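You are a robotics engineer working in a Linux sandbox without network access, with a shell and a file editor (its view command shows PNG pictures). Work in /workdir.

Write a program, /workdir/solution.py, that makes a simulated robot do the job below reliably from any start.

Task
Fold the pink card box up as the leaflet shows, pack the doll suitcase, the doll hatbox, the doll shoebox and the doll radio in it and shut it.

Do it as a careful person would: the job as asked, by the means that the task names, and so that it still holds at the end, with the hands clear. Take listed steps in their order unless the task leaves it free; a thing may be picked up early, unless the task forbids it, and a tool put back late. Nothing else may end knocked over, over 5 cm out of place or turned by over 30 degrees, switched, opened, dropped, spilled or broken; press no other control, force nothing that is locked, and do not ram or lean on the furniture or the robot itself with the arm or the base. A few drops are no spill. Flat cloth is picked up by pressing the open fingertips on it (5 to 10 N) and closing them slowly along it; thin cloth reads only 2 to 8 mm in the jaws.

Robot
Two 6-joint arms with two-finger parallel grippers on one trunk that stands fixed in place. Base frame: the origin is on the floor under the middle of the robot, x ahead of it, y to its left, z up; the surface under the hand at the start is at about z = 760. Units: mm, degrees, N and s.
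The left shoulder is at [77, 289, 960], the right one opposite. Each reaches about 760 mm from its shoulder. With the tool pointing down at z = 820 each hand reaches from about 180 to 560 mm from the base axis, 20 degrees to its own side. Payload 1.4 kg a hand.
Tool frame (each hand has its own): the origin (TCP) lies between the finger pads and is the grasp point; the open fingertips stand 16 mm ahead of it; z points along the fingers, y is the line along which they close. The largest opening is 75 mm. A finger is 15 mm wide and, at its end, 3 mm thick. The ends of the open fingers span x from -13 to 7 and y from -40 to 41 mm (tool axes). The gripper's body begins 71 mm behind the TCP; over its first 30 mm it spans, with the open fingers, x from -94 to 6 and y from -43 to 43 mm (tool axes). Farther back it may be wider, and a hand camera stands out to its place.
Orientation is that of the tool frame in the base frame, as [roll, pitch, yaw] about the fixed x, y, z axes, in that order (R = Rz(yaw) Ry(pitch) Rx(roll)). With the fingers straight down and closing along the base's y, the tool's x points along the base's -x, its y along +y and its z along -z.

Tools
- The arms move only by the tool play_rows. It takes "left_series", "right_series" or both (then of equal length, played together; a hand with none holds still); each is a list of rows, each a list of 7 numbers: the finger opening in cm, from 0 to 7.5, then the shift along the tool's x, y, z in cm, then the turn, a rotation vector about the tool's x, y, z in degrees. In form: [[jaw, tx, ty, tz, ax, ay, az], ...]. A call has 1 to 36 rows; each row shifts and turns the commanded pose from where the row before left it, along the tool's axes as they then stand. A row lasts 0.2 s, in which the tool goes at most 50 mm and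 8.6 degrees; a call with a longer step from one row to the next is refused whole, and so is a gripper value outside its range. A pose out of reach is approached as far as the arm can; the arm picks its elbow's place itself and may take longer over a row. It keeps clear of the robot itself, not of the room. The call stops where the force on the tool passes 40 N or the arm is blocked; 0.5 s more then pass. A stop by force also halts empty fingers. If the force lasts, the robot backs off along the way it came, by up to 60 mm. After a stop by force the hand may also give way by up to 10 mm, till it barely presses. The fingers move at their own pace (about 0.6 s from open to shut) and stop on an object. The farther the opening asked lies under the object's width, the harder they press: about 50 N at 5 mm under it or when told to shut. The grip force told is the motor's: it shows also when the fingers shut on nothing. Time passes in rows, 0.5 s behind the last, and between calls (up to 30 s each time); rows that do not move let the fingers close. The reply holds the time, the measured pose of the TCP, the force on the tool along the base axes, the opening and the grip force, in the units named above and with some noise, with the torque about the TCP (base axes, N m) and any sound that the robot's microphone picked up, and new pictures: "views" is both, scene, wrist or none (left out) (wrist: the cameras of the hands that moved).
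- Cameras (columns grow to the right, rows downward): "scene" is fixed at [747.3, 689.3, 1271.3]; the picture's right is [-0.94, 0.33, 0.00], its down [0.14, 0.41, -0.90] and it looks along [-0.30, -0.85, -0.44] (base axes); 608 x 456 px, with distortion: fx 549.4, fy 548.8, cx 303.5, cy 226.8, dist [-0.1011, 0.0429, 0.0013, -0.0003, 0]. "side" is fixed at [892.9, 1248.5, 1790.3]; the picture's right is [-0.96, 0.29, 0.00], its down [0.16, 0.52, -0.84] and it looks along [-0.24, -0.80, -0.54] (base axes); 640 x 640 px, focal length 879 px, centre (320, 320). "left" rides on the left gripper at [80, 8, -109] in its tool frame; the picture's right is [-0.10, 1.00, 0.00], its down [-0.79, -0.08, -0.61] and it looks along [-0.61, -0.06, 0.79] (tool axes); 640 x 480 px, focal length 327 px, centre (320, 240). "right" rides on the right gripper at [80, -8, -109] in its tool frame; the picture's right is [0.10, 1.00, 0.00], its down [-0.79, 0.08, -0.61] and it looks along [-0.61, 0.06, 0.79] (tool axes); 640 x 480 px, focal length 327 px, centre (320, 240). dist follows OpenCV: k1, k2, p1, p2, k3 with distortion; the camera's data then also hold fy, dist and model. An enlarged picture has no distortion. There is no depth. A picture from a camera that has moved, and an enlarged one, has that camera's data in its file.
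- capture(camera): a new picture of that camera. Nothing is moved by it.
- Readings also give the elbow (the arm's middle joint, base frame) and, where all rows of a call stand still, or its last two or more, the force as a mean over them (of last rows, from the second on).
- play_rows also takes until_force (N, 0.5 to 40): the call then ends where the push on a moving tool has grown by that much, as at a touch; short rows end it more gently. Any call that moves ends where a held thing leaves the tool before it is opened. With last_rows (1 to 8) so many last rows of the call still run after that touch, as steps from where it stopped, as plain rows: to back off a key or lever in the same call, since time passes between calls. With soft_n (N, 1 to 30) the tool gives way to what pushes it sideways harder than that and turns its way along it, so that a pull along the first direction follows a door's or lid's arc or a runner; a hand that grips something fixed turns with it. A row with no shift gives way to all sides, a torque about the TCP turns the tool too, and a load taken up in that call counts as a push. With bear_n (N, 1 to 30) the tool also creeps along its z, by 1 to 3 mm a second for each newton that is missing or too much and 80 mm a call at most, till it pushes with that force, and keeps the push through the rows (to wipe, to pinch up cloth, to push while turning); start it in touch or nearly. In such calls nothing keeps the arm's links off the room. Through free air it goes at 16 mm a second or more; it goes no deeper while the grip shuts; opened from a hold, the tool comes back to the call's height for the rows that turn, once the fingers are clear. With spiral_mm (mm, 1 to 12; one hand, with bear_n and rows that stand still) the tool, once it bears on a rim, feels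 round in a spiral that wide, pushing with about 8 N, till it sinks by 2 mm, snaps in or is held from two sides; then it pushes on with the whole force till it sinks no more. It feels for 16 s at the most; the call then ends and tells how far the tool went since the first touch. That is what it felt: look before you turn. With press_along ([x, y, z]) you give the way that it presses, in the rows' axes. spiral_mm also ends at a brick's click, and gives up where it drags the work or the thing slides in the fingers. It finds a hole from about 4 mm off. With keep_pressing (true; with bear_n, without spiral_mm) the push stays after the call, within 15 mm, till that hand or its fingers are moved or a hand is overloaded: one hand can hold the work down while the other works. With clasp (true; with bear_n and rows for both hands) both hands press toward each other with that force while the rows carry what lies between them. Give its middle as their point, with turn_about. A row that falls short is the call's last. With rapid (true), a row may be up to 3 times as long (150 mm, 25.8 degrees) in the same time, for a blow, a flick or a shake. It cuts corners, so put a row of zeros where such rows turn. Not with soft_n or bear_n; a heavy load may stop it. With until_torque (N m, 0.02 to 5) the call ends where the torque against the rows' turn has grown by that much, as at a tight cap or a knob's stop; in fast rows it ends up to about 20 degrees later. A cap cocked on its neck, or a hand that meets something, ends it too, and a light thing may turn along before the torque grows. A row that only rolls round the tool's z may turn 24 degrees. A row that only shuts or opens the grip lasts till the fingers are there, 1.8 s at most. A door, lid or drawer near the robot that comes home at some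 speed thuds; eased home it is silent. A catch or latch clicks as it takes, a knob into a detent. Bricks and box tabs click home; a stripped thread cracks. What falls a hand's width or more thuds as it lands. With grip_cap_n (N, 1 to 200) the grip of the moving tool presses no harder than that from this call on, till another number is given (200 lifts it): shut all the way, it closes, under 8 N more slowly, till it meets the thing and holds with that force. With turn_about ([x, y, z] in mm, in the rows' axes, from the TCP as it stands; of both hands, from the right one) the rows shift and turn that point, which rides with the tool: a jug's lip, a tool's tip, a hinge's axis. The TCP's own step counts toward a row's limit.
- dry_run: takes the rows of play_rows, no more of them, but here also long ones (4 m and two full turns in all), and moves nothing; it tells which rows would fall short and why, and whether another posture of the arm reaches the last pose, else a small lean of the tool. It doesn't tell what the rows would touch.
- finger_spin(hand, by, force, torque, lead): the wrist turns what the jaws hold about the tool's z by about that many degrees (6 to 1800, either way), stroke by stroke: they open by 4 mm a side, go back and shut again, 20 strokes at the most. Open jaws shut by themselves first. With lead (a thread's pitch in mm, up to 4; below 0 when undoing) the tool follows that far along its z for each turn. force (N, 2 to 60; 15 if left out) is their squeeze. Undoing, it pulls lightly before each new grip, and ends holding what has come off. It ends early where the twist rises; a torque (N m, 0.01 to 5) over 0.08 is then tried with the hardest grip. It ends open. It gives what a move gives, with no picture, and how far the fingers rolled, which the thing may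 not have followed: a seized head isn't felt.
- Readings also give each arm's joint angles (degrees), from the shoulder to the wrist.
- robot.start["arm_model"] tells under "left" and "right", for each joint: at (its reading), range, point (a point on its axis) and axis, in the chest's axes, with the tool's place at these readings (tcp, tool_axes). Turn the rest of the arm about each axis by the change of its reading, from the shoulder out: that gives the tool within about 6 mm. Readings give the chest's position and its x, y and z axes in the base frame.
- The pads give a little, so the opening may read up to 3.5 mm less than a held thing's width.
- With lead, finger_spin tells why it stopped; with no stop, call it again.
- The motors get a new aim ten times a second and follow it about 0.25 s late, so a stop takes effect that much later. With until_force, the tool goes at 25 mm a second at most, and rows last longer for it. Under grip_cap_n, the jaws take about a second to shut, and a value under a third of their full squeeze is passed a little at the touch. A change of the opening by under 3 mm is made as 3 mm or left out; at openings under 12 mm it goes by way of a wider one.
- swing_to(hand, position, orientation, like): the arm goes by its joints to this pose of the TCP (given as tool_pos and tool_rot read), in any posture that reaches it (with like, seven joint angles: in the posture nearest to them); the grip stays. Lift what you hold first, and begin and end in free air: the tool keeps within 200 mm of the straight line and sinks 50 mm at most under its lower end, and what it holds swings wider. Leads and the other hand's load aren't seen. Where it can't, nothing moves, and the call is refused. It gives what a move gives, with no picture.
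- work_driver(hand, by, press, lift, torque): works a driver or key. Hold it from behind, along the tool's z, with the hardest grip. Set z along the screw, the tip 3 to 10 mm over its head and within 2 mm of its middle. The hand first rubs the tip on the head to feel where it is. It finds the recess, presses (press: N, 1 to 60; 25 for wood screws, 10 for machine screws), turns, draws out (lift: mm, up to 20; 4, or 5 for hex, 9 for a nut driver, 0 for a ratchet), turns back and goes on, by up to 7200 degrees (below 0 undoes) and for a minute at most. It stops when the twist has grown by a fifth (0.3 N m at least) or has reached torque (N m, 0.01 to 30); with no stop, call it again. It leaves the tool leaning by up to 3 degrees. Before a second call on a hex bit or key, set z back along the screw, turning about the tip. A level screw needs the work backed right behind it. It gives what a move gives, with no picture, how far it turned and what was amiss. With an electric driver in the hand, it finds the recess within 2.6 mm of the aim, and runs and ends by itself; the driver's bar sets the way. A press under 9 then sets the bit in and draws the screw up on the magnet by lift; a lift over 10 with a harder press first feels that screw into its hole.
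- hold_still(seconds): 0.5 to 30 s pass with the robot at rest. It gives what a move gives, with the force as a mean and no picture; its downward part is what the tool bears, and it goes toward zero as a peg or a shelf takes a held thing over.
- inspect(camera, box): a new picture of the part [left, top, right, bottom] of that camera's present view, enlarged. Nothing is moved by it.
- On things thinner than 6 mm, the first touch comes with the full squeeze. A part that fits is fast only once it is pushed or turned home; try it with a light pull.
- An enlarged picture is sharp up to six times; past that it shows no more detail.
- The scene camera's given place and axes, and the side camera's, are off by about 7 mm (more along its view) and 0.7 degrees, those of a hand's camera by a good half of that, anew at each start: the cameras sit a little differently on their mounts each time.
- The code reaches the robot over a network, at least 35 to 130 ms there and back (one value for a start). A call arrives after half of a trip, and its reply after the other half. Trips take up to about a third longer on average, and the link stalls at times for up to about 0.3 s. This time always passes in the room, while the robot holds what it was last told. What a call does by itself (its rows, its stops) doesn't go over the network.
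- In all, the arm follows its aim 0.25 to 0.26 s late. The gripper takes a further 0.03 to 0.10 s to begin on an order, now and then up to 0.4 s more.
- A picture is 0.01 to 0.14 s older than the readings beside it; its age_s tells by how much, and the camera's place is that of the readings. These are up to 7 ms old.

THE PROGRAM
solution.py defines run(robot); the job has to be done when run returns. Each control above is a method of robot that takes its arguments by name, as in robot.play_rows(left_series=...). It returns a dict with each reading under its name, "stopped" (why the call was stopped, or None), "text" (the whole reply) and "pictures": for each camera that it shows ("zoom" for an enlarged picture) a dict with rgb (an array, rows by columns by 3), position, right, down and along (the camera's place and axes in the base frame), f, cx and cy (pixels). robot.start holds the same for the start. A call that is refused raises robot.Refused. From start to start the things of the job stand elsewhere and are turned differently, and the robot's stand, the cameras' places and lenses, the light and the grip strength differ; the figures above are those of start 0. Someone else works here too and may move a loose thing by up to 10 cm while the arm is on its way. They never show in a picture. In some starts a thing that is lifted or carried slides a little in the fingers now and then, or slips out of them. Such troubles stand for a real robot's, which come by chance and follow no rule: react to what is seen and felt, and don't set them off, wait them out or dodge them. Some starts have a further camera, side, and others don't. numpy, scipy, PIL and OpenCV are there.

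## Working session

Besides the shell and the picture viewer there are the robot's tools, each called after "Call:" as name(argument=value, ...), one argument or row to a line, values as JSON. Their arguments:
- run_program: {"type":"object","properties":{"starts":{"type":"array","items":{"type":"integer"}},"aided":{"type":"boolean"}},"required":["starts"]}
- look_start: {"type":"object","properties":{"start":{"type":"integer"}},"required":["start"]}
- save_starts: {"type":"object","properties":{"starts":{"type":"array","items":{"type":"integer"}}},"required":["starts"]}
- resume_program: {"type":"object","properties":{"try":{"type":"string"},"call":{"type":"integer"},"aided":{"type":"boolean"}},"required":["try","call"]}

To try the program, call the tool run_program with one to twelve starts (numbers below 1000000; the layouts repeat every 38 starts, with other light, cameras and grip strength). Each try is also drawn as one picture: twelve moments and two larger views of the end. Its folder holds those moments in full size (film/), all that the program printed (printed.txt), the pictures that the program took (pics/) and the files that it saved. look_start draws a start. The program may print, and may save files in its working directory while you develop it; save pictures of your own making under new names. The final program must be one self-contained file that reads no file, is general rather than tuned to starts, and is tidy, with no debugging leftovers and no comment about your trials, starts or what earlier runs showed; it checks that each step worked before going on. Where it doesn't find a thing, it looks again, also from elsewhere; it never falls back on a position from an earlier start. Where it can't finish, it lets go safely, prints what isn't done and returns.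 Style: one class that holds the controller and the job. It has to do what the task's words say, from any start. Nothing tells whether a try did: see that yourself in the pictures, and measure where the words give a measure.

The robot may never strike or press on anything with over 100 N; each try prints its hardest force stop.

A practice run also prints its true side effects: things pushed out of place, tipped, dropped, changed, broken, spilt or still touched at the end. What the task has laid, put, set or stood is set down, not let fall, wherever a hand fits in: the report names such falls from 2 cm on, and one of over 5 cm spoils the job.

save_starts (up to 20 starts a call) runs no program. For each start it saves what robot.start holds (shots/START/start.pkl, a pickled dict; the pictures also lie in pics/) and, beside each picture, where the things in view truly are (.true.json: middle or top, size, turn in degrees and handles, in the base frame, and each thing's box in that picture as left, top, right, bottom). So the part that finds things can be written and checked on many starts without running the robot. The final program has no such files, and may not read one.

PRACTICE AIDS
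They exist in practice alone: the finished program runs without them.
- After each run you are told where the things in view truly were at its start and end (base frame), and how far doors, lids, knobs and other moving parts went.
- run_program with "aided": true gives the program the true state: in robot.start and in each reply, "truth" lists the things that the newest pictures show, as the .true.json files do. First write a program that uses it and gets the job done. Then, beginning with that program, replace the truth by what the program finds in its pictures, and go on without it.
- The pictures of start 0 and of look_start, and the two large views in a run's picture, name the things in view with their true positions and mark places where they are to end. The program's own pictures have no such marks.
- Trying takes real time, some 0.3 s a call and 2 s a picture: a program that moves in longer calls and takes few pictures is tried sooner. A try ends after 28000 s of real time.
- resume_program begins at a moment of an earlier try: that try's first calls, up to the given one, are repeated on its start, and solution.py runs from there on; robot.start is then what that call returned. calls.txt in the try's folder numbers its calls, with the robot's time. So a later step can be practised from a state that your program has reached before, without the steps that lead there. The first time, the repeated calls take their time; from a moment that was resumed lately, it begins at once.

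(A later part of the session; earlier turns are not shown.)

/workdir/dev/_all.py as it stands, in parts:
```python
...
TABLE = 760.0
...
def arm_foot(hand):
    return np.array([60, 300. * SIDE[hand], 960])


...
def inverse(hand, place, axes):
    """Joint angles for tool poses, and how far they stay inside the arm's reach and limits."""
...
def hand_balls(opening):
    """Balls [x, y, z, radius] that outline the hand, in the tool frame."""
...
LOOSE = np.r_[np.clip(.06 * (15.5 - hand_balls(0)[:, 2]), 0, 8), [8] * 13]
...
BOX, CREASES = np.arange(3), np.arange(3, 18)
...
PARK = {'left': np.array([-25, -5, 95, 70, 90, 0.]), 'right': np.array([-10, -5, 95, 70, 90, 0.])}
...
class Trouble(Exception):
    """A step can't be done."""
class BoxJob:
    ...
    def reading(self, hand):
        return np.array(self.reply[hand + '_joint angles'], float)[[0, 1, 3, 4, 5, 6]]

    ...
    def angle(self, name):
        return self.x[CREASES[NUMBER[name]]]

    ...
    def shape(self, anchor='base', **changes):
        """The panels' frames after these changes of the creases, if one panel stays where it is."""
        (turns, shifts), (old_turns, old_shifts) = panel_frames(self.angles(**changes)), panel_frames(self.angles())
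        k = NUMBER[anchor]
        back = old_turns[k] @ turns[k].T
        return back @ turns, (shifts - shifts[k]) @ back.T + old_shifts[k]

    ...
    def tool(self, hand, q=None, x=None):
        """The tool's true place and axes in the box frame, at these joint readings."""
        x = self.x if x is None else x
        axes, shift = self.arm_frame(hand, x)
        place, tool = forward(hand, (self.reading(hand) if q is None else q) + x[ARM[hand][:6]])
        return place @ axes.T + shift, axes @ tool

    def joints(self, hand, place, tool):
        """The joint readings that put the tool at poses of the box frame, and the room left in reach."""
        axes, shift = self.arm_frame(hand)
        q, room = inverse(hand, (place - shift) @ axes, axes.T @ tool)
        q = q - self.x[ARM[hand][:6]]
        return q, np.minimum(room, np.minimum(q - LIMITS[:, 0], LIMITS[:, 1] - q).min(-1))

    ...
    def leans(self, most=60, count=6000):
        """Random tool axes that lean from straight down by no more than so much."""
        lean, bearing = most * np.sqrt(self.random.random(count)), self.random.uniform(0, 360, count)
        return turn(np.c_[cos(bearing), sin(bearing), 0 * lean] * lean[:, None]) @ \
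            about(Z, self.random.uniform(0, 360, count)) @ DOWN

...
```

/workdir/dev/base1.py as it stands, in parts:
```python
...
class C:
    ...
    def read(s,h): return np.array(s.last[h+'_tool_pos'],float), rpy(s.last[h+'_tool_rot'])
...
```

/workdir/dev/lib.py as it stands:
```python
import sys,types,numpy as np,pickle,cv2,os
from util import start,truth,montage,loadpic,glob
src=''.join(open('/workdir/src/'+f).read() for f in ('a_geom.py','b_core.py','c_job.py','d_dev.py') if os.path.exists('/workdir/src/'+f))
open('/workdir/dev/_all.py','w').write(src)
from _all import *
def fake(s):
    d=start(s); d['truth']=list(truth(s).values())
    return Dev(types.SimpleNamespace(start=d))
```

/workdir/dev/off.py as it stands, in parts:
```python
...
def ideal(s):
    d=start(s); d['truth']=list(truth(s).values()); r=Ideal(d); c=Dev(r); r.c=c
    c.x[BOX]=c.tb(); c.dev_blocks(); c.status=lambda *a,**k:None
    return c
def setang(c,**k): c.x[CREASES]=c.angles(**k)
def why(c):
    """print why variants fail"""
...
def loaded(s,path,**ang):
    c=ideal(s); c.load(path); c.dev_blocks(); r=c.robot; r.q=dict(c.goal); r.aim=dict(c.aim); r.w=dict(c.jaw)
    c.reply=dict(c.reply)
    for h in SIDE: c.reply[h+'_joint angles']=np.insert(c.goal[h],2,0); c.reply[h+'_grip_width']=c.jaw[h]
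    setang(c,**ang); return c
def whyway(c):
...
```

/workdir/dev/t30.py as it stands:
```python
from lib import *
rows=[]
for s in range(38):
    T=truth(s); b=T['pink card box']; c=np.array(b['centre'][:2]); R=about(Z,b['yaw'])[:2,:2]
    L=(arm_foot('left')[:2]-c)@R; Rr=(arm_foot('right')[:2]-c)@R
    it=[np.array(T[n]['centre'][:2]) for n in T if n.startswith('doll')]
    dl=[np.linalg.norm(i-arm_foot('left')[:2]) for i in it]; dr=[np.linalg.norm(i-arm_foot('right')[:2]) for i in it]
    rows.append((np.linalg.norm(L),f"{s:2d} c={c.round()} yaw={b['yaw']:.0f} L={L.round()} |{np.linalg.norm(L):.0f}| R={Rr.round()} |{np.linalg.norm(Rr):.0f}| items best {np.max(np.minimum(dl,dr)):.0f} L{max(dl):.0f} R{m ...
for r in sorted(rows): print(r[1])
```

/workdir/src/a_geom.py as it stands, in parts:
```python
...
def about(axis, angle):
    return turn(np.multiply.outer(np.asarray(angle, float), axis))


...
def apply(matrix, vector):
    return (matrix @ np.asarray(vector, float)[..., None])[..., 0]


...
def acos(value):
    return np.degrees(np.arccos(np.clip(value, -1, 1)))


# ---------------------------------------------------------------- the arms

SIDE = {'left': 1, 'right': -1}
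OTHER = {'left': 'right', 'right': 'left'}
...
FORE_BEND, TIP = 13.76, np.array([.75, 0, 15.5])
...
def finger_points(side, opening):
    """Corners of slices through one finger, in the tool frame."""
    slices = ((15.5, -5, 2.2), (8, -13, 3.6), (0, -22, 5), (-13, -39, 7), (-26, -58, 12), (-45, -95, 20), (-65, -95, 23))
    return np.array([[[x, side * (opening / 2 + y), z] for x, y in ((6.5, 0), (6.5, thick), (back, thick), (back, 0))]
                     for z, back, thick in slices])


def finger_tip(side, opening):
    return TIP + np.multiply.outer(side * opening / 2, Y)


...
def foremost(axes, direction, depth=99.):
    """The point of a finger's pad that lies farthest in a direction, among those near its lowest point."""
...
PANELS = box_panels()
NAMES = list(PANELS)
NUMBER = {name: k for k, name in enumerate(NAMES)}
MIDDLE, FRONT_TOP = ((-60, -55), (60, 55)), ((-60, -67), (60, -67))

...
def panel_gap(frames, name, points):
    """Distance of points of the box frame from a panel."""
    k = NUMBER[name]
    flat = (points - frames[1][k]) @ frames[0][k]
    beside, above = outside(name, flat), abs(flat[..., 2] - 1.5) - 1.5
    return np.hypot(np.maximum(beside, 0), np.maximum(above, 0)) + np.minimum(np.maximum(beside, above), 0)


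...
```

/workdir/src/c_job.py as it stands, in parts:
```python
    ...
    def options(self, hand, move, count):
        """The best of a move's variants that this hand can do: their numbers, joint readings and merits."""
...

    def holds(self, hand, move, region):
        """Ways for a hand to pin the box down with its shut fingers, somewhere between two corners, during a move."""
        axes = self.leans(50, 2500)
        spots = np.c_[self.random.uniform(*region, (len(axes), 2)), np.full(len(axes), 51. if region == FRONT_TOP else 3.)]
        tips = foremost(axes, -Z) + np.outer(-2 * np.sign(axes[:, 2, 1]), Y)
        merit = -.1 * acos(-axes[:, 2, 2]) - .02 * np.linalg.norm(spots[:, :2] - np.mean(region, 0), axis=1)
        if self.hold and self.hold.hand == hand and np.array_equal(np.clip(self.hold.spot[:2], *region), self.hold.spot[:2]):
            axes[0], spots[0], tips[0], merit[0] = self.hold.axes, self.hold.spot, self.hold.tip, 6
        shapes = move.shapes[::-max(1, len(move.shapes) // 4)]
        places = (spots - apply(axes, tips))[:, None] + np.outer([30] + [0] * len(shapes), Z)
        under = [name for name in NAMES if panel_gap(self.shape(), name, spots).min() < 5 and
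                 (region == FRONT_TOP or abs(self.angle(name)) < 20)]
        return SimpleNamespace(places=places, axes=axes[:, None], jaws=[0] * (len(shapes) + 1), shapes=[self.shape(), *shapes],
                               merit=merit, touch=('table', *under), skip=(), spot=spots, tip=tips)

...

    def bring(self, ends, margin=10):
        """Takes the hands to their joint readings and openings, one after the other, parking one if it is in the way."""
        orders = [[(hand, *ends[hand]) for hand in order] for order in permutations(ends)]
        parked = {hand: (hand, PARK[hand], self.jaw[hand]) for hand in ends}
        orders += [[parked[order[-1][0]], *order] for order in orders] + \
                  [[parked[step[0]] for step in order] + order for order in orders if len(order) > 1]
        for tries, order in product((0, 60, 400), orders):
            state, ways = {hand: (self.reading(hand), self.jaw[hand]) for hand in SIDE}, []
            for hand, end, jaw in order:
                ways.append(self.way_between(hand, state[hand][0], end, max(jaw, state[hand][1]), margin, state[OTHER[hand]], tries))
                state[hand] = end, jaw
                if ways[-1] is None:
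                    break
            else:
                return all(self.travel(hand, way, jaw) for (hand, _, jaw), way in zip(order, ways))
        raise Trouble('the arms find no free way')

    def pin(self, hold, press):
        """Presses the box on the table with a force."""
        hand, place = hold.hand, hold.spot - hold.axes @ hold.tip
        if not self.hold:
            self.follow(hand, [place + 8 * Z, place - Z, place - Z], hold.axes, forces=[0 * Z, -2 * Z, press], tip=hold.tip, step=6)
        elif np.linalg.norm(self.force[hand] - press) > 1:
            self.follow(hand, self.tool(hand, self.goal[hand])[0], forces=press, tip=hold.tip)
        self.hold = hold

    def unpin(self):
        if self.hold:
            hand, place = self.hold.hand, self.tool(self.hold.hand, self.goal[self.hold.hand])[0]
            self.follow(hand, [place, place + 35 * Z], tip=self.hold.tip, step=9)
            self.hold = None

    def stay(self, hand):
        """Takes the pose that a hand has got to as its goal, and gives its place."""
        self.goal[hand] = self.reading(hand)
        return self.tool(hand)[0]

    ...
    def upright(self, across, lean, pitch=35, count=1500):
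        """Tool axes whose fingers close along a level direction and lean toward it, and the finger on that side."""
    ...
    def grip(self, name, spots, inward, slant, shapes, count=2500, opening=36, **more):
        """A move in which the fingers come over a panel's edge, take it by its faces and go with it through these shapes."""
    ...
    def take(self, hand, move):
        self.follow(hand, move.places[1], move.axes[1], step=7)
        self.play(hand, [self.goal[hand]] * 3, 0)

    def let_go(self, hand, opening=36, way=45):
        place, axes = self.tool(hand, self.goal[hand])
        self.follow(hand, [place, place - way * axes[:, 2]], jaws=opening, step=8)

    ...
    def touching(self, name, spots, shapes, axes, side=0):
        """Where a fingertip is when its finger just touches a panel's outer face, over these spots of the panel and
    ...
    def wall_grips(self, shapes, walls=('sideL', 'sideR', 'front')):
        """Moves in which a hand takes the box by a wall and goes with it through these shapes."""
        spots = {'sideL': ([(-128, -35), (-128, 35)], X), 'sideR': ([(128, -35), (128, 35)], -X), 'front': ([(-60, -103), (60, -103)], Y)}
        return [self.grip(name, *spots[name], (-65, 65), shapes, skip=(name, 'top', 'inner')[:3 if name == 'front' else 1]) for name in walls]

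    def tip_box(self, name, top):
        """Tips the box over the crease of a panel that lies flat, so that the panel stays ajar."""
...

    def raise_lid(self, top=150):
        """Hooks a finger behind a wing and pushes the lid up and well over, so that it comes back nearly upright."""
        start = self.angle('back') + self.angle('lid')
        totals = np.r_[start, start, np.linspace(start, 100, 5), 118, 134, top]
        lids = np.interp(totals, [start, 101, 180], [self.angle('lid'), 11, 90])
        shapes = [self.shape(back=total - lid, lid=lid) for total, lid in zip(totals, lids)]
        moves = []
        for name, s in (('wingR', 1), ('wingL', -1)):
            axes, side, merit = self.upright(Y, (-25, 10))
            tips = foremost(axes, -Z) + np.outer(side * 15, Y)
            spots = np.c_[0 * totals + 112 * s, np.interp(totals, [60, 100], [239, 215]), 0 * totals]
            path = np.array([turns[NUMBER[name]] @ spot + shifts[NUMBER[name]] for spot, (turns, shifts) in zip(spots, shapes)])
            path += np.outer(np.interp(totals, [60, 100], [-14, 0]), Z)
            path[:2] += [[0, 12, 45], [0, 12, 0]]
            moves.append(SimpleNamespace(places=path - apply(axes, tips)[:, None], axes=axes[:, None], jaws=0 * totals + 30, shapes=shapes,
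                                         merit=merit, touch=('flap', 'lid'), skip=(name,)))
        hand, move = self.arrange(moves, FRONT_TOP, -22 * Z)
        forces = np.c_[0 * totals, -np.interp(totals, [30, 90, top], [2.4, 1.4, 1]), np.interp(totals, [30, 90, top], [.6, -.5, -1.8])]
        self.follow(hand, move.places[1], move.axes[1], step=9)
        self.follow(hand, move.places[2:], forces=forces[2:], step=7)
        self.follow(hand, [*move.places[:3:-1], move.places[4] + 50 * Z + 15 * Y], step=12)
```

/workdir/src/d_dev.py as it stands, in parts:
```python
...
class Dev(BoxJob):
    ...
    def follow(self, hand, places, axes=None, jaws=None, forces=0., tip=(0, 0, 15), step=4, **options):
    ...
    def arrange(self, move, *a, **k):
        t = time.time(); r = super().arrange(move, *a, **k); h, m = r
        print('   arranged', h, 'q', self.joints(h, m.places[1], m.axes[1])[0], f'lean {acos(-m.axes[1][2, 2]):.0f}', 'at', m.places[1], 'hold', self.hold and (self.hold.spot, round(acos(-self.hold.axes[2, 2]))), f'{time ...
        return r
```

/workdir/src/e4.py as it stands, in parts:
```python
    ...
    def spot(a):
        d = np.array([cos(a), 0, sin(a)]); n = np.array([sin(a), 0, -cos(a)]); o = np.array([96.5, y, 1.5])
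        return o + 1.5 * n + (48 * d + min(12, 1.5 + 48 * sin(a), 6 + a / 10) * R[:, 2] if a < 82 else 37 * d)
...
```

```bash
cd /workdir
python - <<'EOF'
import re
s=open('/workdir/src/c_job.py').read()
a=s.index('    def holds(self'); b=s.index('    def bring(self')
new='''    def pins(self, region):
        """A move in which the shut fingers come down on flat card, somewhere between two corners."""
        axes = self.leans(50, 2500)
        spots = np.c_[self.random.uniform(*region, (len(axes), 2)), np.full(len(axes), 3.)]
        tips = foremost(axes, -Z) + np.outer(-2 * np.sign(axes[:, 2, 1]), Y)
        under = [name for name in NAMES if panel_gap(self.shape(), name, spots).min() < 5 and abs(self.angle(name)) < 20]
        return SimpleNamespace(places=(spots - apply(axes, tips))[:, None] + [30 * Z, 0 * Z], axes=axes[:, None].repeat(2, 1),
                               merit=-.1 * acos(-axes[:, 2, 2]) - .02 * np.linalg.norm(spots[:, :2] - np.mean(region, 0), axis=1),
                               jaws=[0, 0], touch=('table', *under), skip=(), spot=spots, tip=tips)

    def holds(self, hand, move, region):
        """Ways for a hand to hold the box down during a move, by a wall or on a flat region, with their best variants."""
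        ways = self.wall_grips([]) if region == WALLS else [self.pins(region)]
        if self.hold and self.hold.hand == hand and (region == WALLS) == (self.hold.jaws[0] > 0) and \\
                (region == WALLS or np.array_equal(np.clip(self.hold.spot[:2], *region), self.hold.spot[:2])):
            ways.insert(0, varied(self.hold, merit=np.array([6.]), places=self.hold.places[None], axes=self.hold.axes[None], kept=True))
        shapes = [self.shape(), *move.shapes[:getattr(move, 'held', None)][::-max(1, len(move.shapes) // 4)]]
        keys = np.minimum(range(len(shapes)), 1)
        return [(way, *self.options(hand, varied(way, places=way.places[:, keys], axes=way.axes[:, keys], shapes=shapes,
                                                 jaws=way.jaws[0] * (1 - keys)), 200 // len(ways))) for way in ways]

    def arrange(self, moves, region=None, press=0., hands=SIDE):
        """Chooses a hand and a variant for a move, holds the box with the other hand if a region is named for
        that, and brings the hand to the move's first pose."""
        choices, pools, best = [], {}, (-np.inf,)
        for move, hand in product(moves if isinstance(moves, list) else [moves], hands):
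            move.axes = np.broadcast_to(move.axes, move.places.shape + (3,))
            choices += [(merit, hand, move, number, q) for number, q, merit in zip(*self.options(hand, move, 24))]
        for merit, hand, move, number, q in sorted(choices, key=lambda choice: -choice[0]):
            if not region:
                best = max(best, (merit, hand, move, number, q, None), key=lambda choice: choice[0])
                continue
            if (hand, id(move)) not in pools:
                pools[hand, id(move)] = self.holds(OTHER[hand], move, region)
            for way, held, held_q, held_merit in pools[hand, id(move)]:
                both = merit + held_merit + 4
                rest = np.nonzero(both > best[0] + 1)[0]
                for k in (0, *range(1, getattr(move, 'held', len(q)), 2)):
                    if len(rest):
                        apart = self.apart(hand, q[k], move.jaws[k], held_q[rest, min(k, 1)], 0)
                        both[rest] = np.minimum(both[rest], merit + held_merit[rest] + .2 * apart)
                        rest = rest[(apart > 5) & (both[rest] > best[0])]
                if len(rest):
                    hold = self.hold if hasattr(way, 'kept') else varied(variant(way, held[rest[both[rest].argmax()]]), hand=OTHER[hand])
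                    best = both[rest].max(), hand, move, number, q, hold
        if len(best) == 1:
            raise Trouble('no pose of the arms reaches the place')
        _, hand, move, number, q, hold = best
        ends = {hand: (q[0], move.jaws[0])}
        if hold is None or hold is not self.hold:
            self.unpin()
            if hold:
                ends[hold.hand] = self.joints(hold.hand, hold.places[0], hold.axes[0])[0], hold.jaws[0]
            elif self.apart(hand, q, 75, self.reading(OTHER[hand]), 75).min() < 25:
                ends[OTHER[hand]] = PARK[OTHER[hand]], self.jaw[OTHER[hand]]
        self.bring(ends)
        if hold:
            self.pin(hold, press)
        return hand, variant(move, number)

'''
s=s[:a]+new+s[b:]
a=s.index('    def pin(self'); b=s.index('    def stay(self')
new='''    def pin(self, hold, press):
        """Presses the box on the table with a force."""
        hand, place, tip = hold.hand, hold.places[1], getattr(hold, 'tip', 0 * Z)
        if not self.hold and hold.jaws[0]:
            self.take(hand, hold)
        elif not self.hold:
            self.follow(hand, [place + 8 * Z, place - Z, place - Z], hold.axes[1], forces=[0 * Z, -2 * Z, press], tip=tip, step=6)
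        if np.linalg.norm(self.force[hand] - press) > 1:
            self.follow(hand, self.tool(hand, self.goal[hand])[0], forces=press, tip=tip)
        self.hold = hold

    def unpin(self):
        hold, self.hold = self.hold, None
        if hold:
            place = self.tool(hold.hand, self.goal[hold.hand])[0]
            self.follow(hold.hand, [place, place, place + 1.1 * (hold.places[0] - hold.places[1])], jaws=[0, hold.jaws[0], hold.jaws[0]],
                        tip=getattr(hold, 'tip', 0 * Z), step=9)

'''
s=s[:a]+new+s[b:]
a=s.index('    def raise_lid(self')
new='''    def raise_lid(self, top=165):
        """Hooks the shut fingers behind a wing and pushes the lid up and well over, so that it comes back steep."""
        start = self.angle('back') + self.angle('lid')
        totals = np.r_[start, start, np.linspace(start, 100, 5), np.linspace(100, top, 5)[1:]]
        lids = np.interp(totals, [start, 101, 180], [self.angle('lid'), 11, 90])
        shapes = [self.shape(back=total - lid, lid=lid) for total, lid in zip(totals, lids)]
        moves = []
        for name, s in (('wingR', 1), ('wingL', -1)):
            axes = self.leans(35, 1500)
            fingers = np.r_[finger_points(1, 0), finger_points(-1, 0)].reshape(-1, 3) @ np.swapaxes(axes, 1, 2)
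            low = fingers[..., 2].min(1)
            front = np.where(fingers[..., 2] < low[:, None] + 22, fingers[..., 1], 99).min(1)
            tips = np.c_[(axes @ TIP)[:, 0], front, low]
            ahead = (axes @ TIP)[:, 1] - front
            spots = np.c_[0 * totals + 112 * s, np.interp(totals, [60, 100], [239, 215]), 0 * totals]
            path = np.array([turns[NUMBER[name]] @ spot + shifts[NUMBER[name]] for spot, (turns, shifts) in zip(spots, shapes)])
            path += np.outer(np.interp(totals, [60, 100], [-16, 0]), Z)
            path[:2] += [[0, 14, 45], [0, 14, 0]]
            places = path - tips[:, None] - np.multiply.outer(np.outer(ahead, np.interp(totals, [95, 130], [0, 1])), Y)
            moves.append(SimpleNamespace(places=places, axes=axes[:, None], jaws=0 * totals, shapes=shapes,
                                         merit=-.3 * ahead - .05 * acos(-axes[:, 2, 2]), touch=('flap', 'lid'), skip=(name,)))
        hand, move = self.arrange(moves, WALLS, -10 * Z)
        forces = np.c_[0 * totals, -np.interp(totals, [30, 90, top], [2.4, 1.4, .6]), np.interp(totals, [30, 90, top], [.6, -.5, -1.8])]
        self.follow(hand, move.places[1], move.axes[1], step=9)
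        self.follow(hand, move.places[2:], forces=forces[2:], step=7)
        self.follow(hand, [*move.places[-2:4:-1], move.places[5] + 45 * Z + 15 * Y], step=12)

    def bend(self, name, spots, slant, top, region):
        """Takes a wing or the flap by its faces and turns it about its crease."""
        angles = np.linspace(self.angle(name), top, 7)[1:]
        move = self.grip(name, spots, -Y, slant, [self.shape(**{name: a}) for a in angles], opening=44, touch=('lid', 'flap'))
        hand, move = self.arrange(move, region, -12 * Z)
        self.take(hand, move)
        self.follow(hand, move.places[2:], move.axes[2:], step=8)
        self.follow(hand, move.places[-2:-5:-1], move.axes[-2:-5:-1], step=10)
        self.let_go(hand, 24, 30)

    def pinch_wing(self, name):
        """Sweeps a wing that is ajar inward with one finger and pinches it on the lid, with the other finger behind that."""
        s, start = np.sign(PANELS[name][3][0, 0]), min(self.angle(name), 100)
        angles = np.r_[start, start, np.linspace(start, 180, 7)]
        shapes, lid = [self.shape(**{name: a}) for a in angles], [part[NUMBER['lid']] for part in self.shape()]
        axes, side, merit = self.upright(-Y, (0, 0), 50, 2000)
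        axes = lid[0] @ about(X, -90) @ axes[:, None]
        spots = np.c_[0 * angles + s * 119, 0 * angles + 213, np.r_[14, 14, 0 * angles[3:], -5]]
        tips, _ = self.touching(name, spots, shapes, axes, side)
        jaws = np.clip(((tips - lid[1]) @ lid[0])[..., 2] + np.interp(angles, [90, 130, 180], [12, 2, -2]), 0, 75)
        places = tips - apply(axes, finger_tip(side[:, None], jaws))
        places[:, 0] += 45 * lid[0][:, 1]
        move = SimpleNamespace(places=places, axes=axes, openings=jaws, jaws=np.median(jaws, 0), shapes=shapes, merit=merit,
                               touch=('lid', 'flap'), skip=(name,))
        hand, move = self.arrange(move, MIDDLE, -20 * Z)
        self.follow(hand, move.places[1], move.axes[1], move.openings[1], step=9)
        self.follow(hand, move.places[2:], jaws=move.openings[2:], forces=np.outer(np.interp(angles[2:], [110, 150], [-4 * s, 0]), X), step=6)
        self.follow(hand, [move.places[-1], move.places[-1] + 45 * lid[0][:, 1]], jaws=[14, 20], step=7)
'''
s=s[:a]+new
open('/workdir/src/c_job.py','w').write(s)
s=open('/workdir/src/a_geom.py').read()
s=s.replace("MIDDLE, FRONT_TOP = ((-60, -55), (60, 55)), ((-60, -67), (60, -67))","MIDDLE, WALLS = ((-60, -55), (60, 55)), 'walls'")
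s=s.replace('''# ---------------------------------------------------------------- the arms
''','''def varied(move, **changes):
    return SimpleNamespace(**vars(move) | changes)


def variant(move, number):
    """One of a move's variants."""
    return varied(move, **{name: value[number] for name, value in vars(move).items()
                           if isinstance(value, np.ndarray) and len(value) == len(move.merit)})


# ---------------------------------------------------------------- the arms
''')
open('/workdir/src/a_geom.py','w').write(s)
s=open('/workdir/src/d_dev.py').read()
s=s.replace("self.hold and (self.hold.spot, round(acos(-self.hold.axes[2, 2])))","self.hold and (self.hold.places[1], round(acos(-self.hold.axes[1][2, 2])))")
open('/workdir/src/d_dev.py','w').write(s)
EOF
cd dev; cat > t37.py <<'EOF'
from off import *
c=loaded(25,'/workdir/runs/046_start25/state.pkl'); why(c); whyway(c)
for top in (165,150,135):
    try: c.raise_lid(top); print('top',top); break
    except Trouble as e: print(e)
setang(c,back=42,lid=26)
for n,s in (('wingR',1),('wingL',-1)):
    for top in (125,115,105):
        try: c.bend(n,[(s*110,230),(s*122,226)],sorted((s*25,-s*65)),top,WALLS); print('top',top); break
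        except Trouble as e: print(e)
    setang(c,**{n:60})
    try: c.pinch_wing(n)
    except Trouble as e: print(e)
    setang(c,**{n:92})
for top in (135,120,105):
    try: c.bend('flap',[(-50,283),(50,283)],(-70,70),top,WALLS); print('top',top); break
    except Trouble as e: print(e)
EOF
time python t37.py
```

```text
  opt left 0 reach 0 / 1500 best []
     room per key [-55. -48. -34. -13.  19.  44.  57.  63.  66.  69.  69.]
  opt right 0 reach 567 / 1500 best []
     key 0 {'swing': (17.7, 0.07)}
     key 1 {'swing': (17.7, 0.07)}
     key 2 {'swing': (24.6, 0.1)}
     key 3 {'swing': (42.5, 0.33)}
  opt left 0 reach 0 / 1500 best []
     room per key [-86. -80. -66. -45. -12.  20.  44.  55.  62.  68.  74.]
  opt right 24 reach 253 / 1500 best [2.9]
  opt left 0 reach 591 / 2500 best []
     key 1 {'lid': (-2.7, 0.0), 'flap': (16.7, 0.15), 'wingL': (-3.0, 0.0)}
     key 2 {'lid': (-2.6, 0.0), 'flap': (0.8, 0.0), 'wingL': (-2.6, 0.0)}
  opt left 0 reach 642 / 2500 best []
     key 1 {'lid': (-2.7, 0.0), 'flap': (21.5, 0.35), 'wingR': (-2.7, 0.0), 'beam': (30.4, 0.32)}
     key 2 {'lid': (4.5, 0.02), 'flap': (5.8, 0.05), 'wingR': (5.0, 0.02), 'beam': (30.4, 0.32)}
     key 3 {'lid': (58.4, 0.43), 'flap': (59.6, 0.42), 'wingR': (59.5, 0.43), 'beam': (30.4, 0.32)}
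     key 4 {'beam': (30.4, 0.32)}
     key 5 {'beam': (30.4, 0.32)}
     key 6 {'beam': (30.4, 0.32)}
  opt left 0 reach 1745 / 2500 best []
     key 1 {'lid': (6.7, 0.05), 'flap': (8.5, 0.05), 'earR': (71.5, 0.32), 'wingR': (57.6, 0.45)}
     key 2 {'flap': (3.0, 0.02), 'earR': (71.5, 0.32)}
     key 3 {'earR': (71.5, 0.32)}
     key 4 {'earR': (71.5, 0.32)}
     key 5 {'earR': (71.5, 0.32)}
     key 6 {'earR': (71.5, 0.32)}
no pose of the arms reaches the place
  opt left 0 reach 0 / 1500 best []
     room per key [-51. -43. -29.  -9.  17.  42.  56.  60.  65.  68.  69.]
  opt right 0 reach 579 / 1500 best []
     key 0 {'swing': (15.2, 0.1)}
     key 1 {'swing': (15.2, 0.07)}
     key 2 {'swing': (22.1, 0.12)}
     key 3 {'swing': (38.6, 0.32)}
  opt left 0 reach 0 / 1500 best []
     room per key [-87. -81. -67. -47. -16.  21.  52.  53.  57.  62.  66.]
  opt right 24 reach 258 / 1500 best [3.2]
  opt left 0 reach 545 / 2500 best []
     key 1 {'lid': (-2.9, 0.0), 'flap': (0.7, 0.0), 'wingL': (-1.2, 0.0)}
     key 2 {'lid': (20.6, 0.12), 'flap': (20.0, 0.2), 'wingL': (21.0, 0.1)}
     key 3 {'wingL': (64.4, 0.48)}
  opt left 0 reach 643 / 2500 best []
     key 0 {'beam': (62.1, 0.47)}
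     key 1 {'lid': (-1.9, 0.0), 'flap': (4.6, 0.02), 'wingR': (-1.9, 0.0)}
     key 2 {'lid': (20.8, 0.03), 'flap': (22.7, 0.08), 'wingR': (20.8, 0.03)}
     key 3 {'lid': (64.4, 0.38), 'flap': (61.0, 0.35), 'wingR': (65.5, 0.38)}
  opt left 0 reach 1780 / 2500 best []
     key 1 {'lid': (20.1, 0.15), 'flap': (8.1, 0.08), 'earR': (75.6, 0.35)}
     key 2 {'lid': (28.2, 0.42), 'flap': (20.9, 0.35), 'earR': (75.6, 0.35)}
     key 3 {'earR': (75.6, 0.35)}
     key 4 {'earR': (75.6, 0.35)}
     key 5 {'earR': (75.6, 0.35)}
     key 6 {'earR': (75.6, 0.35)}
no pose of the arms reaches the place
  opt left 0 reach 0 / 1500 best []
     room per key [-59. -52. -38. -17.   9.  43.  55.  58.  61.  64.  67.]
  opt right 0 reach 572 / 1500 best []
     key 0 {'swing': (12.7, 0.07)}
     key 1 {'swing': (5.9, 0.02)}
     key 2 {'swing': (12.8, 0.08)}
     key 3 {'swing': (40.1, 0.28)}
  opt left 0 reach 0 / 1500 best []
     room per key [-81. -75. -61. -41. -10.  19.  47.  52.  55.  58.  62.]
  opt right 24 reach 241 / 1500 best [3.2]
  opt left 0 reach 557 / 2500 best []
     key 1 {'lid': (-1.8, 0.0), 'flap': (1.0, 0.0), 'wingL': (-1.7, 0.0)}
     key 2 {'lid': (20.7, 0.32), 'flap': (25.0, 0.4), 'wingL': (22.7, 0.32)}
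  opt left 0 reach 650 / 2500 best []
     key 1 {'lid': (2.5, 0.02), 'flap': (2.6, 0.02), 'wingR': (5.4, 0.02), 'beam': (33.3, 0.42)}
     key 2 {'lid': (24.1, 0.13), 'flap': (23.8, 0.17), 'wingR': (27.0, 0.13), 'beam': (33.3, 0.42)}
     key 3 {'lid': (63.5, 0.4), 'flap': (64.7, 0.3), 'wingR': (64.6, 0.4), 'beam': (33.3, 0.42)}
     key 4 {'beam': (33.3, 0.42)}
     key 5 {'beam': (33.3, 0.42)}
     key 6 {'beam': (33.3, 0.42)}
  opt left 0 reach 1771 / 2500 best []
     key 1 {'lid': (21.3, 0.47), 'flap': (-5.2, 0.0), 'earR': (77.7, 0.38)}
     key 2 {'lid': (29.5, 0.28), 'flap': (27.9, 0.27), 'earR': (77.7, 0.38)}
     key 3 {'earR': (77.7, 0.38)}
     key 4 {'earR': (77.7, 0.38)}
     key 5 {'earR': (77.7, 0.38)}
     key 6 {'earR': (77.7, 0.38)}
no pose of the arms reaches the place
  opt left 0 reach 0 / 2500 best []
     room per key [-185. -163.  -64.  -10.   34.   56.   48.   10.]
  opt right 0 reach 627 / 2500 best []
     key 3 {'flap': (1.6, 0.23)}
     key 4 {'flap': (-2.7, 0.07)}
     key 5 {'flap': (-2.3, 0.1)}
     key 6 {'flap': (-3.1, 0.0)}
     key 7 {'flap': (-2.6, 0.02)}
no pose of the arms reaches the place
  opt left 0 reach 0 / 2500 best []
     room per key [-185. -163.  -73.   -8.   25.   53.   56.   33.]
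  opt right 24 reach 787 / 2500 best [1.9]
  opt left 66 reach 520 / 2500 best [4.7]
  opt left 66 reach 662 / 2500 best [4.7]
  opt left 66 reach 1741 / 2500 best [5.2]
   arranged right q [-12.9 -13.9 145.5  22.   49.5 -19.4] lean 47 at [116.  147.8 134.2] hold (array([-95.6,  -0.8,  33. ]), 11) 2s
top 115
  opt left 0 reach 0 / 2000 best []
     room per key [-192. -171. -166. -148. -144. -152. -150. -152. -159.]
  opt right 10 reach 625 / 2000 best [-1.9]
     key 7 {'flap': (-2.4, 0.03)}
  opt left 164 reach 818 / 2500 best [4.9]
   arranged right q [-17.7 -20.  152.5  18.8  45.7 -21. ] lean 51 at [134.6 146.6 130.5] hold (array([ -9.5, -15.5,  18.9]), 4) 2s
  opt left 0 reach 0 / 2500 best []
     room per key [-190. -170. -187.  -89.  -14.    6.   29.   23.]
  opt right 0 reach 0 / 2500 best []
     room per key [31. 38. 34. 24. 16.  4. 38. 64.]
no pose of the arms reaches the place
  opt left 0 reach 0 / 2500 best []
     room per key [-191. -170. -194. -106.  -14.   -7.   25.   31.]
  opt right 0 reach 0 / 2500 best []
     room per key [31. 38. 34. 26. 20.  3. 23. 54.]
no pose of the arms reaches the place
  opt left 0 reach 0 / 2500 best []
     room per key [-191. -170. -200. -122.  -38.  -20.   12.   29.]
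  opt right 0 reach 0 / 2500 best []
     room per key [31. 38. 35. 28. 17.  8.  9. 40.]
no pose of the arms reaches the place
  opt left 0 reach 0 / 2000 best []
     room per key [-175. -153. -146. -133. -115. -117. -120. -125. -135.]
  opt right 0 reach 293 / 2000 best []
     key 0 {'flap': (21.8, 0.28)}
     key 1 {'lid': (12.7, 0.27), 'flap': (-15.4, 0.0)}
     key 2 {'lid': (10.8, 0.27), 'flap': (-18.8, 0.0)}
     key 3 {'lid': (9.5, 0.27), 'flap': (-20.0, 0.0)}
     key 4 {'lid': (7.0, 0.27), 'flap': (-19.4, 0.0)}
     key 5 {'lid': (2.1, 0.27), 'flap': (-17.6, 0.0)}
     key 6 {'lid': (-1.6, 0.27), 'flap': (-18.3, 0.0), 'wingR': (31.1, 0.37)}
     key 7 {'lid': (-3.1, 0.0), 'flap': (-19.0, 0.0), 'wingR': (31.0, 0.28)}
     key 8 {'lid': (-1.8, 0.27), 'flap': (-20.0, 0.0), 'wingR': (26.2, 0.27)}
no pose of the arms reaches the place
  opt left 0 reach 0 / 2500 best []
     room per key [-157. -139.  -94.  -17.   43.   41.   29.   21.]
  opt right 0 reach 0 / 2500 best []
     room per key [ 52.  55.  62.  64.  50.  36.   7. -33.]
no pose of the arms reaches the place
  opt left 0 reach 0 / 2500 best []
     room per key [-155. -137.  -99.  -37.   39.   46.   36.   29.]
  opt right 0 reach 0 / 2500 best []
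     room per key [ 52.  55.  64.  64.  56.  42.  28. -17.]
no pose of the arms reaches the place
  opt left 0 reach 0 / 2500 best []
     room per key [-157. -139. -105.  -56.   15.   44.   42.   32.]
  opt right 24 reach 325 / 2500 best [2.8]
  opt left 66 reach 528 / 2500 best [4.6]
  opt left 66 reach 635 / 2500 best [4.6]
  opt left 66 reach 1745 / 2500 best [5.3]
   arranged right q [ -4.7   3.2 117.1  31.2  54.3 -12.4] lean 45 at [ 19.4 168.4 185.2] hold (array([-95.6, -10.7,  33. ]), 7) 1s
top 105
real	0m16.869s
user	0m17.452s
sys	0m0.556s
```

```bash
cd /workdir/dev; cat > maps.py <<'EOF'
from off import *
class Got(Exception): pass
def capture(c,f,*a,**k):
    def arrange(moves,*a,**k): c.got=moves if isinstance(moves,list) else [moves]; raise Got()
    c.arrange=arrange
    try: f(*a,**k)
    except Got: pass
    return c.got
def handfree(c,move,keep=400):
    axes=np.broadcast_to(move.axes,move.places.shape+(3,)); ok=np.arange(len(axes))
    for k,(jaw,shape) in enumerate(zip(move.jaws,move.shapes)):
        b=hand_balls(round(jaw)); P=move.places[ok,k][:,None]+b[:,:3]@np.swapaxes(axes[ok,k],1,2); r=b[:,3]+LOOSE[:len(b)]
        good=(P[...,2]-r).min(1)>(-3 if 'table' in move.touch else 1.5)
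        for n in NAMES:
            if n not in move.skip: good&=(panel_gap(shape,n,P)-r).min(1)>(-3 if n in move.touch else 1.5)
        ok=ok[good]
    n=len(ok); ok=ok[:keep]
    return move.places[ok],axes[ok],n
DIRS=np.arange(-180,180,15); DIST=(250,300,350,400,450,500,550,600,650)
def roommap(places,axes,hand='right'):
    M=np.full((len(DIST),len(DIRS)),-99.)
    if len(places)==0: return M
    for i,d in enumerate(DIST):
        for j,a in enumerate(DIRS):
            R=about(Z,180-a); o=np.r_[arm_foot(hand)[:2]+[d,0],TABLE]
            q,room=inverse(hand,places@R.T+o,R@axes); r=room.min(1); r=np.sort(r); M[i,j]=r[-min(3,len(r))]
    return M
def show(tag,M):
    print(tag.ljust(12)+''.join(str(a).ljust(6) for a in DIRS[::3]))
    for d,row in zip(DIST,M): print(f'{d:9d}   '+''.join(('. ' if v<5 else str(min(9,int(v/5)))+' ') for v in row))
def done(c,**k):
    c.x[CREASES]=0; setang(c,front=90,top=90,inner=90,sideR=90,sideL=90,earR=90,earL=90,rearR=92,rearL=92); setang(c,**k)
EOF
cat > t39.py <<'EOF'
from maps import *
c=ideal(25)
for back,lid in ((43,0),(43,27)):
    print('=== total',back+lid)
    done(c,back=back,lid=lid)
    m,=capture(c,c.bend,'wingR',[(108,230),(122,226)],(-85,25),120,WALLS); p,a,n=handfree(c,m); A=roommap(p,a); show(f'bendR {n}',A)
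    done(c,back=back,lid=lid,wingR=60)
    m,=capture(c,c.pinch_wing,'wingR'); p,a,n=handfree(c,m); show(f'pinchR {n}',roommap(p,a))
    done(c,back=back,lid=lid,wingR=92,wingL=92)
    m,=capture(c,c.bend,'flap',[(-65,283),(65,283)],(-80,80),120,WALLS); p,a,n=handfree(c,m); show(f'flap {n}',roommap(p,a))
EOF
time python t39.py
```

```text
=== total 43
bendR 1362  -180  -135  -90   -45   0     45    90    135   
      250   . . . . . . . . . . . . . 1 1 2 2 2 2 2 . . . . 
      300   . . . . . . . . . . . . 2 3 3 2 3 3 3 3 2 . . . 
      350   . . . . . . . . . . . 2 2 2 2 1 3 4 4 4 3 . . . 
      400   . . . . . . . . . . 1 1 . 1 1 . 3 6 6 5 5 . . . 
      450   . . . . . . . . . . . . . . 1 . 2 5 7 7 6 2 . . 
      500   . . . . . . . . . . . . . . . . 2 6 8 8 7 1 . . 
      550   . . . . . . . . . . . . . . . . 2 6 8 9 8 . . . 
      600   . . . . . . . . . . . . . . . . 3 7 9 9 8 . . . 
      650   . . . . . . . . . . . . . . . . 3 7 9 9 1 . . . 
pinchR 323  -180  -135  -90   -45   0     45    90    135   
      250   . . . . . . . . . . . . 1 2 2 . 2 2 2 1 . . . . 
      300   . . . . . . . . . . . . 1 3 3 . 1 3 3 2 . . . . 
      350   . . . . . . . . . . . . 3 5 2 . . 3 5 3 . . . . 
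      400   . . . . . . . . . . . . 5 5 1 . . 5 6 5 . . . . 
      450   . . . . . . . . . . . . 5 5 1 . . 5 6 6 . . . . 
      500   . . . . . . . . . . . . 5 6 2 . 1 5 7 7 . . . . 
      550   . . . . . . . . . . . . 5 7 4 1 2 6 8 7 . . . . 
      600   . . . . . . . . . . . . 5 7 6 3 3 7 8 7 . . . . 
      650   . . . . . . . . . . . . 5 8 8 5 4 7 9 6 . . . . 
flap 808    -180  -135  -90   -45   0     45    90    135   
      250   . . . . . . . . . . . . . 1 2 3 1 . . . 1 3 2 1 
      300   1 . . . . . . . . . . . 1 3 2 3 1 . . . 1 3 2 2 
      350   2 1 . . . . . . . . . . 2 5 3 3 . . . . . 3 3 5 
      400   4 2 . . . . . . . . . 1 4 5 4 2 . . . . . 2 4 5 
      450   5 2 . . . . . . . . . 3 5 6 4 2 . . . . . 2 5 6 
      500   5 . . . . . . . . . . . 5 6 4 2 . . . . . 2 5 6 
      550   6 . . . . . . . . . . . 5 7 5 2 . . . . . 2 5 7 
      600   2 . . . . . . . . . . . 4 7 5 2 . . . . . 2 5 8 
      650   . . . . . . . . . . . . . 8 5 2 . . . . . 2 5 8 
=== total 70
bendR 1331  -180  -135  -90   -45   0     45    90    135   
      250   . . . . . . . . . . . 2 3 1 1 1 1 2 4 5 4 2 . . 
      300   . . . . . . . . . . 2 4 3 . . 1 2 4 5 6 5 2 . . 
      350   . . . . . . . . . . 4 3 2 . . 1 3 5 7 6 5 3 . . 
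      400   . . . . . . . . . . 4 2 1 . . 1 4 6 7 7 5 2 . . 
      450   . . . . . . . . . . 3 . . . . . 4 8 8 7 4 . . . 
      500   . . . . . . . . . 1 1 . . . . . 3 7 8 6 3 . . . 
      550   . . . . . . . . . . . . . . . . 2 6 8 5 . . . . 
      600   . . . . . . . . . . . . . . . . 2 6 6 1 . . . . 
      650   . . . . . . . . . . . . . . . . 1 5 . . . . . . 
pinchR 334  -180  -135  -90   -45   0     45    90    135   
      250   . . . . . . . . . . 1 3 3 2 . . 1 2 2 2 1 . . . 
      300   . . . . . . . . . . 3 4 6 3 1 . 2 3 3 2 . . . . 
      350   . . . . . . . . . . 3 6 6 3 1 1 3 5 4 2 . . . . 
      400   . . . . . . . . . . 3 7 7 3 1 1 3 6 5 2 . . . . 
      450   . . . . . . . . . . 3 7 8 5 2 2 4 7 5 2 . . . . 
      500   . . . . . . . . . . 3 8 9 6 4 4 6 8 5 1 . . . . 
      550   . . . . . . . . . . . 8 9 8 6 6 8 7 5 . . . . . 
      600   . . . . . . . . . . . 5 9 9 8 8 8 7 4 . . . . . 
      650   . . . . . . . . . . . . 9 9 9 9 9 6 2 . . . . . 
flap 765    -180  -135  -90   -45   0     45    90    135   
      250   . . . . . . . . . . . . . . . . . . . . . . . . 
      300   . . . . . . . . . . . . . . . . . . . . . . . . 
      350   . . . . . . . . . . . . . . . . . . . . . . . . 
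      400   . . . . . . . . . . . . . . . . . . . . . . . . 
      450   . . . . . . . . . . . . . . . . . . . . . . . . 
      500   . . . . . . . . . . . . . . . . . . . . . . . . 
      550   1 1 . . . . . . . . . 1 2 1 . . . . . . . . . 1 
      600   3 . . . . . . . . . . . 3 2 1 . . . . . . . 2 2 
      650   3 . . . . . . . . . . . 3 2 1 . . . . . . . 2 2 
real	0m35.743s
user	0m33.729s
sys	0m2.098s
```

```bash
cd /workdir/dev; cat t35.py; python t30.py
```

```text
from lib import *
from util import rect
import sys
ims=[]
for s in map(int,sys.argv[1:]):
    d=start(s); T=truth(s); b=T['pink card box']; c=np.array(b['centre'][:2])
    sc=.45; x0,x1,y0,y1=-520,400,-260,480
    im=rect(d['pictures']['side'],c,-135,x0,x1,y0,y1,sc,761).copy()
    im=np.clip(im*(200/np.percentile(im,90)),0,255).astype(np.uint8)
    Rt=about(Z,-135)[:2,:2]
    def px(p):
        u=(np.array(p)-c)@Rt; return (int((u[0]-x0)*sc),int((y1-u[1])*sc))
    R=about(Z,b['yaw'])[:2,:2]
    for n,(_,_,_,o,_) in PANELS.items():
        cv2.polylines(im,[np.array([px(R@p+c) for p in o])],True,(255,255,0),1)
    cv2.line(im,px((181,520)),px((181,-720)),(0,255,255),1)
    for y in (300,-300): cv2.circle(im,px((60,y)),5,(0,255,0),-1)
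    for u in range(-500,400,100):
        for v in range(-200,480,100): cv2.circle(im,px(Rt@[u,v]+c),1,(0,0,255),-1)
    if 'twist tie' in T: cv2.circle(im,px(T['twist tie']['centre'][:2]),4,(255,0,0),1); print(s,T['twist tie'])
    cv2.putText(im,str(s),(5,20),0,.7,(0,255,0),2); ims.append(im)
montage(ims,4,'/workdir/m1.png')
34 c=[370. -38.] yaw=-139 L=[  12. -458.] |459| R=[406.  -6.] |406| items best 593 L593 R744 side=True
 9 c=[ 283. -105.] yaw=-130 L=[-167. -431.] |462| R=[293. -45.] |296| items best 575 L575 R714 side=True
32 c=[381. -39.] yaw=-135 L=[ -13. -467.] |467| R=[412. -42.] |414| items best 627 L627 R801 side=True
33 c=[ 340. -101.] yaw=-162 L=[ 142. -468.] |489| R=[328. 103.] |344| items best 538 L538 R702 side=True
11 c=[ 263. -173.] yaw=-161 L=[  38. -513.] |515| R=[233.  54.] |239| items best 523 L523 R600 side=True
14 c=[ 317. -146.] yaw=-124 L=[-226. -462.] |515| R=[ 271. -127.] |300| items best 578 L578 R725 side=True
 4 c=[ 373. -109.] yaw=-152 L=[  84. -508.] |515| R=[366.  22.] |367| items best 598 L598 R718 side=True
13 c=[ 301. -158.] yaw=-128 L=[-213. -472.] |518| R=[ 260. -102.] |280| items best 515 L515 R641 side=True
26 c=[ 280. -182.] yaw=-124 L=[-277. -452.] |530| R=[ 221. -116.] |250| items best 607 L607 R719 side=True
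17 c=[ 260. -195.] yaw=-134 L=[-217. -488.] |534| R=[214. -71.] |226| items best 539 L539 R644 side=True
23 c=[ 280. -190.] yaw=-115 L=[-351. -406.] |537| R=[ 193. -153.] |246| items best 527 L527 R644 side=True
37 c=[ 338. -160.] yaw=-134 L=[-138. -520.] |537| R=[ 294. -103.] |311| items best 522 L522 R645 side=True
25 c=[ 397. -119.] yaw=-125 L=[-150. -516.] |538| R=[ 342. -172.] |383| items best 603 L603 R780 side=True
 6 c=[ 282. -190.] yaw=-137 L=[-172. -510.] |538| R=[237. -71.] |248| items best 581 L581 R592 side=True
18 c=[ 280. -192.] yaw=-135 L=[-192. -503.] |539| R=[232. -79.] |245| items best 612 L612 R700 side=True
 1 c=[ 334. -171.] yaw=-148 L=[ -17. -545.] |545| R=[301. -36.] |303| items best 621 L621 R657 side=True
12 c=[ 400. -126.] yaw=-142 L=[   6. -545.] |545| R=[375. -72.] |382| items best 674 L674 R797 side=True
31 c=[ 358. -167.] yaw=-118 L=[-272. -482.] |554| R=[ 257. -201.] |326| items best 610 L610 R672 side=True
 7 c=[ 313. -193.] yaw=-148 L=[ -47. -552.] |554| R=[271. -43.] |275| items best 541 L541 R625 side=True
28 c=[ 363. -168.] yaw=-147 L=[  -1. -558.] |558| R=[326. -54.] |331| items best 583 L583 R662 side=True
19 c=[ 339. -216.] yaw=-120 L=[-307. -500.] |587| R=[ 212. -200.] |291| items best 673 L673 R725 side=True
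35 c=[ 376. -203.] yaw=-151 L=[  33. -593.] |594| R=[323. -68.] |331| items best 616 L639 R663 side=True
 5 c=[ 416. -180.] yaw=-61 L=[-592.  -79.] |598| R=[ -68. -370.] |376| items best 476 L476 R672 side=True
15 c=[ 370. -212.] yaw=-112 L=[-359. -479.] |599| R=[ 198. -254.] |322| items best 676 L676 R793 side=True
30 c=[ 444. -160.] yaw=-127 L=[-136. -584.] |599| R=[ 343. -222.] |409| items best 692 L692 R794 side=True
21 c=[ 315. -245.] yaw=-159 L=[  43. -600.] |602| R=[258. -40.] |261| items best 532 L532 R599 side=True
27 c=[ 437. -169.] yaw=-111 L=[-303. -520.] |602| R=[ 257. -305.] |399| items best 492 L492 R645 side=True
22 c=[ 421. -183.] yaw=-120 L=[-238. -554.] |603| R=[ 282. -254.] |379| items best 723 L723 R805 side=True
 0 c=[ 411. -192.] yaw=-137 L=[ -79. -599.] |604| R=[ 330. -160.] |367| items best 641 L641 R705 side=True
 8 c=[ 286. -273.] yaw=-123 L=[-357. -502.] |616| R=[ 146. -175.] |228| items best 574 L585 R605 side=True
10 c=[ 468. -182.] yaw=-91 L=[-475. -416.] |631| R=[ 125. -406.] |425| items best 485 L485 R666 side=True
29 c=[ 470. -185.] yaw=-109 L=[-325. -546.] |635| R=[ 242. -350.] |426| items best 475 L475 R646 side=True
20 c=[ 492. -173.] yaw=-115 L=[-246. -591.] |641| R=[ 298. -338.] |450| items best 497 L497 R652 side=True
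24 c=[ 368. -271.] yaw=-128 L=[-260. -594.] |649| R=[ 212. -225.] |309| items best 645 L654 R688 side=True
36 c=[ 443. -229.] yaw=-67 L=[-637. -146.] |653| R=[ -84. -380.] |390| items best 410 L410 R599 side=True
 2 c=[ 350. -290.] yaw=-108 L=[-472. -458.] |657| R=[  99. -273.] |290| items best 607 L640 R610 side=True
16 c=[ 486. -212.] yaw=-103 L=[-403. -530.] |666| R=[ 182. -395.] |435| items best 519 L519 R724 side=True
 3 c=[ 504. -202.] yaw=-94 L=[-470. -478.] |670| R=[ 129. -436.] |455| items best 470 L470 R636 side=True
```

```bash
cd /workdir/dev; python t35.py 25 17 8 34 2 22 3 36 5 10 11 24 | cut -c1-200
```

```text
17 {'name': 'twist tie', 'centre': [510.0, -138.0, 764.0], 'size': [48.0, 38.0, 8.0], 'yaw': -135.0, 'tilt': 0, 'foot_top_z': [760.0, 768.0]}
11 {'name': 'twist tie', 'centre': [474.0, -173.0, 764.0], 'size': [48.0, 38.0, 8.0], 'yaw': -135.0, 'tilt': 0, 'foot_top_z': [760.0, 768.0]}
```

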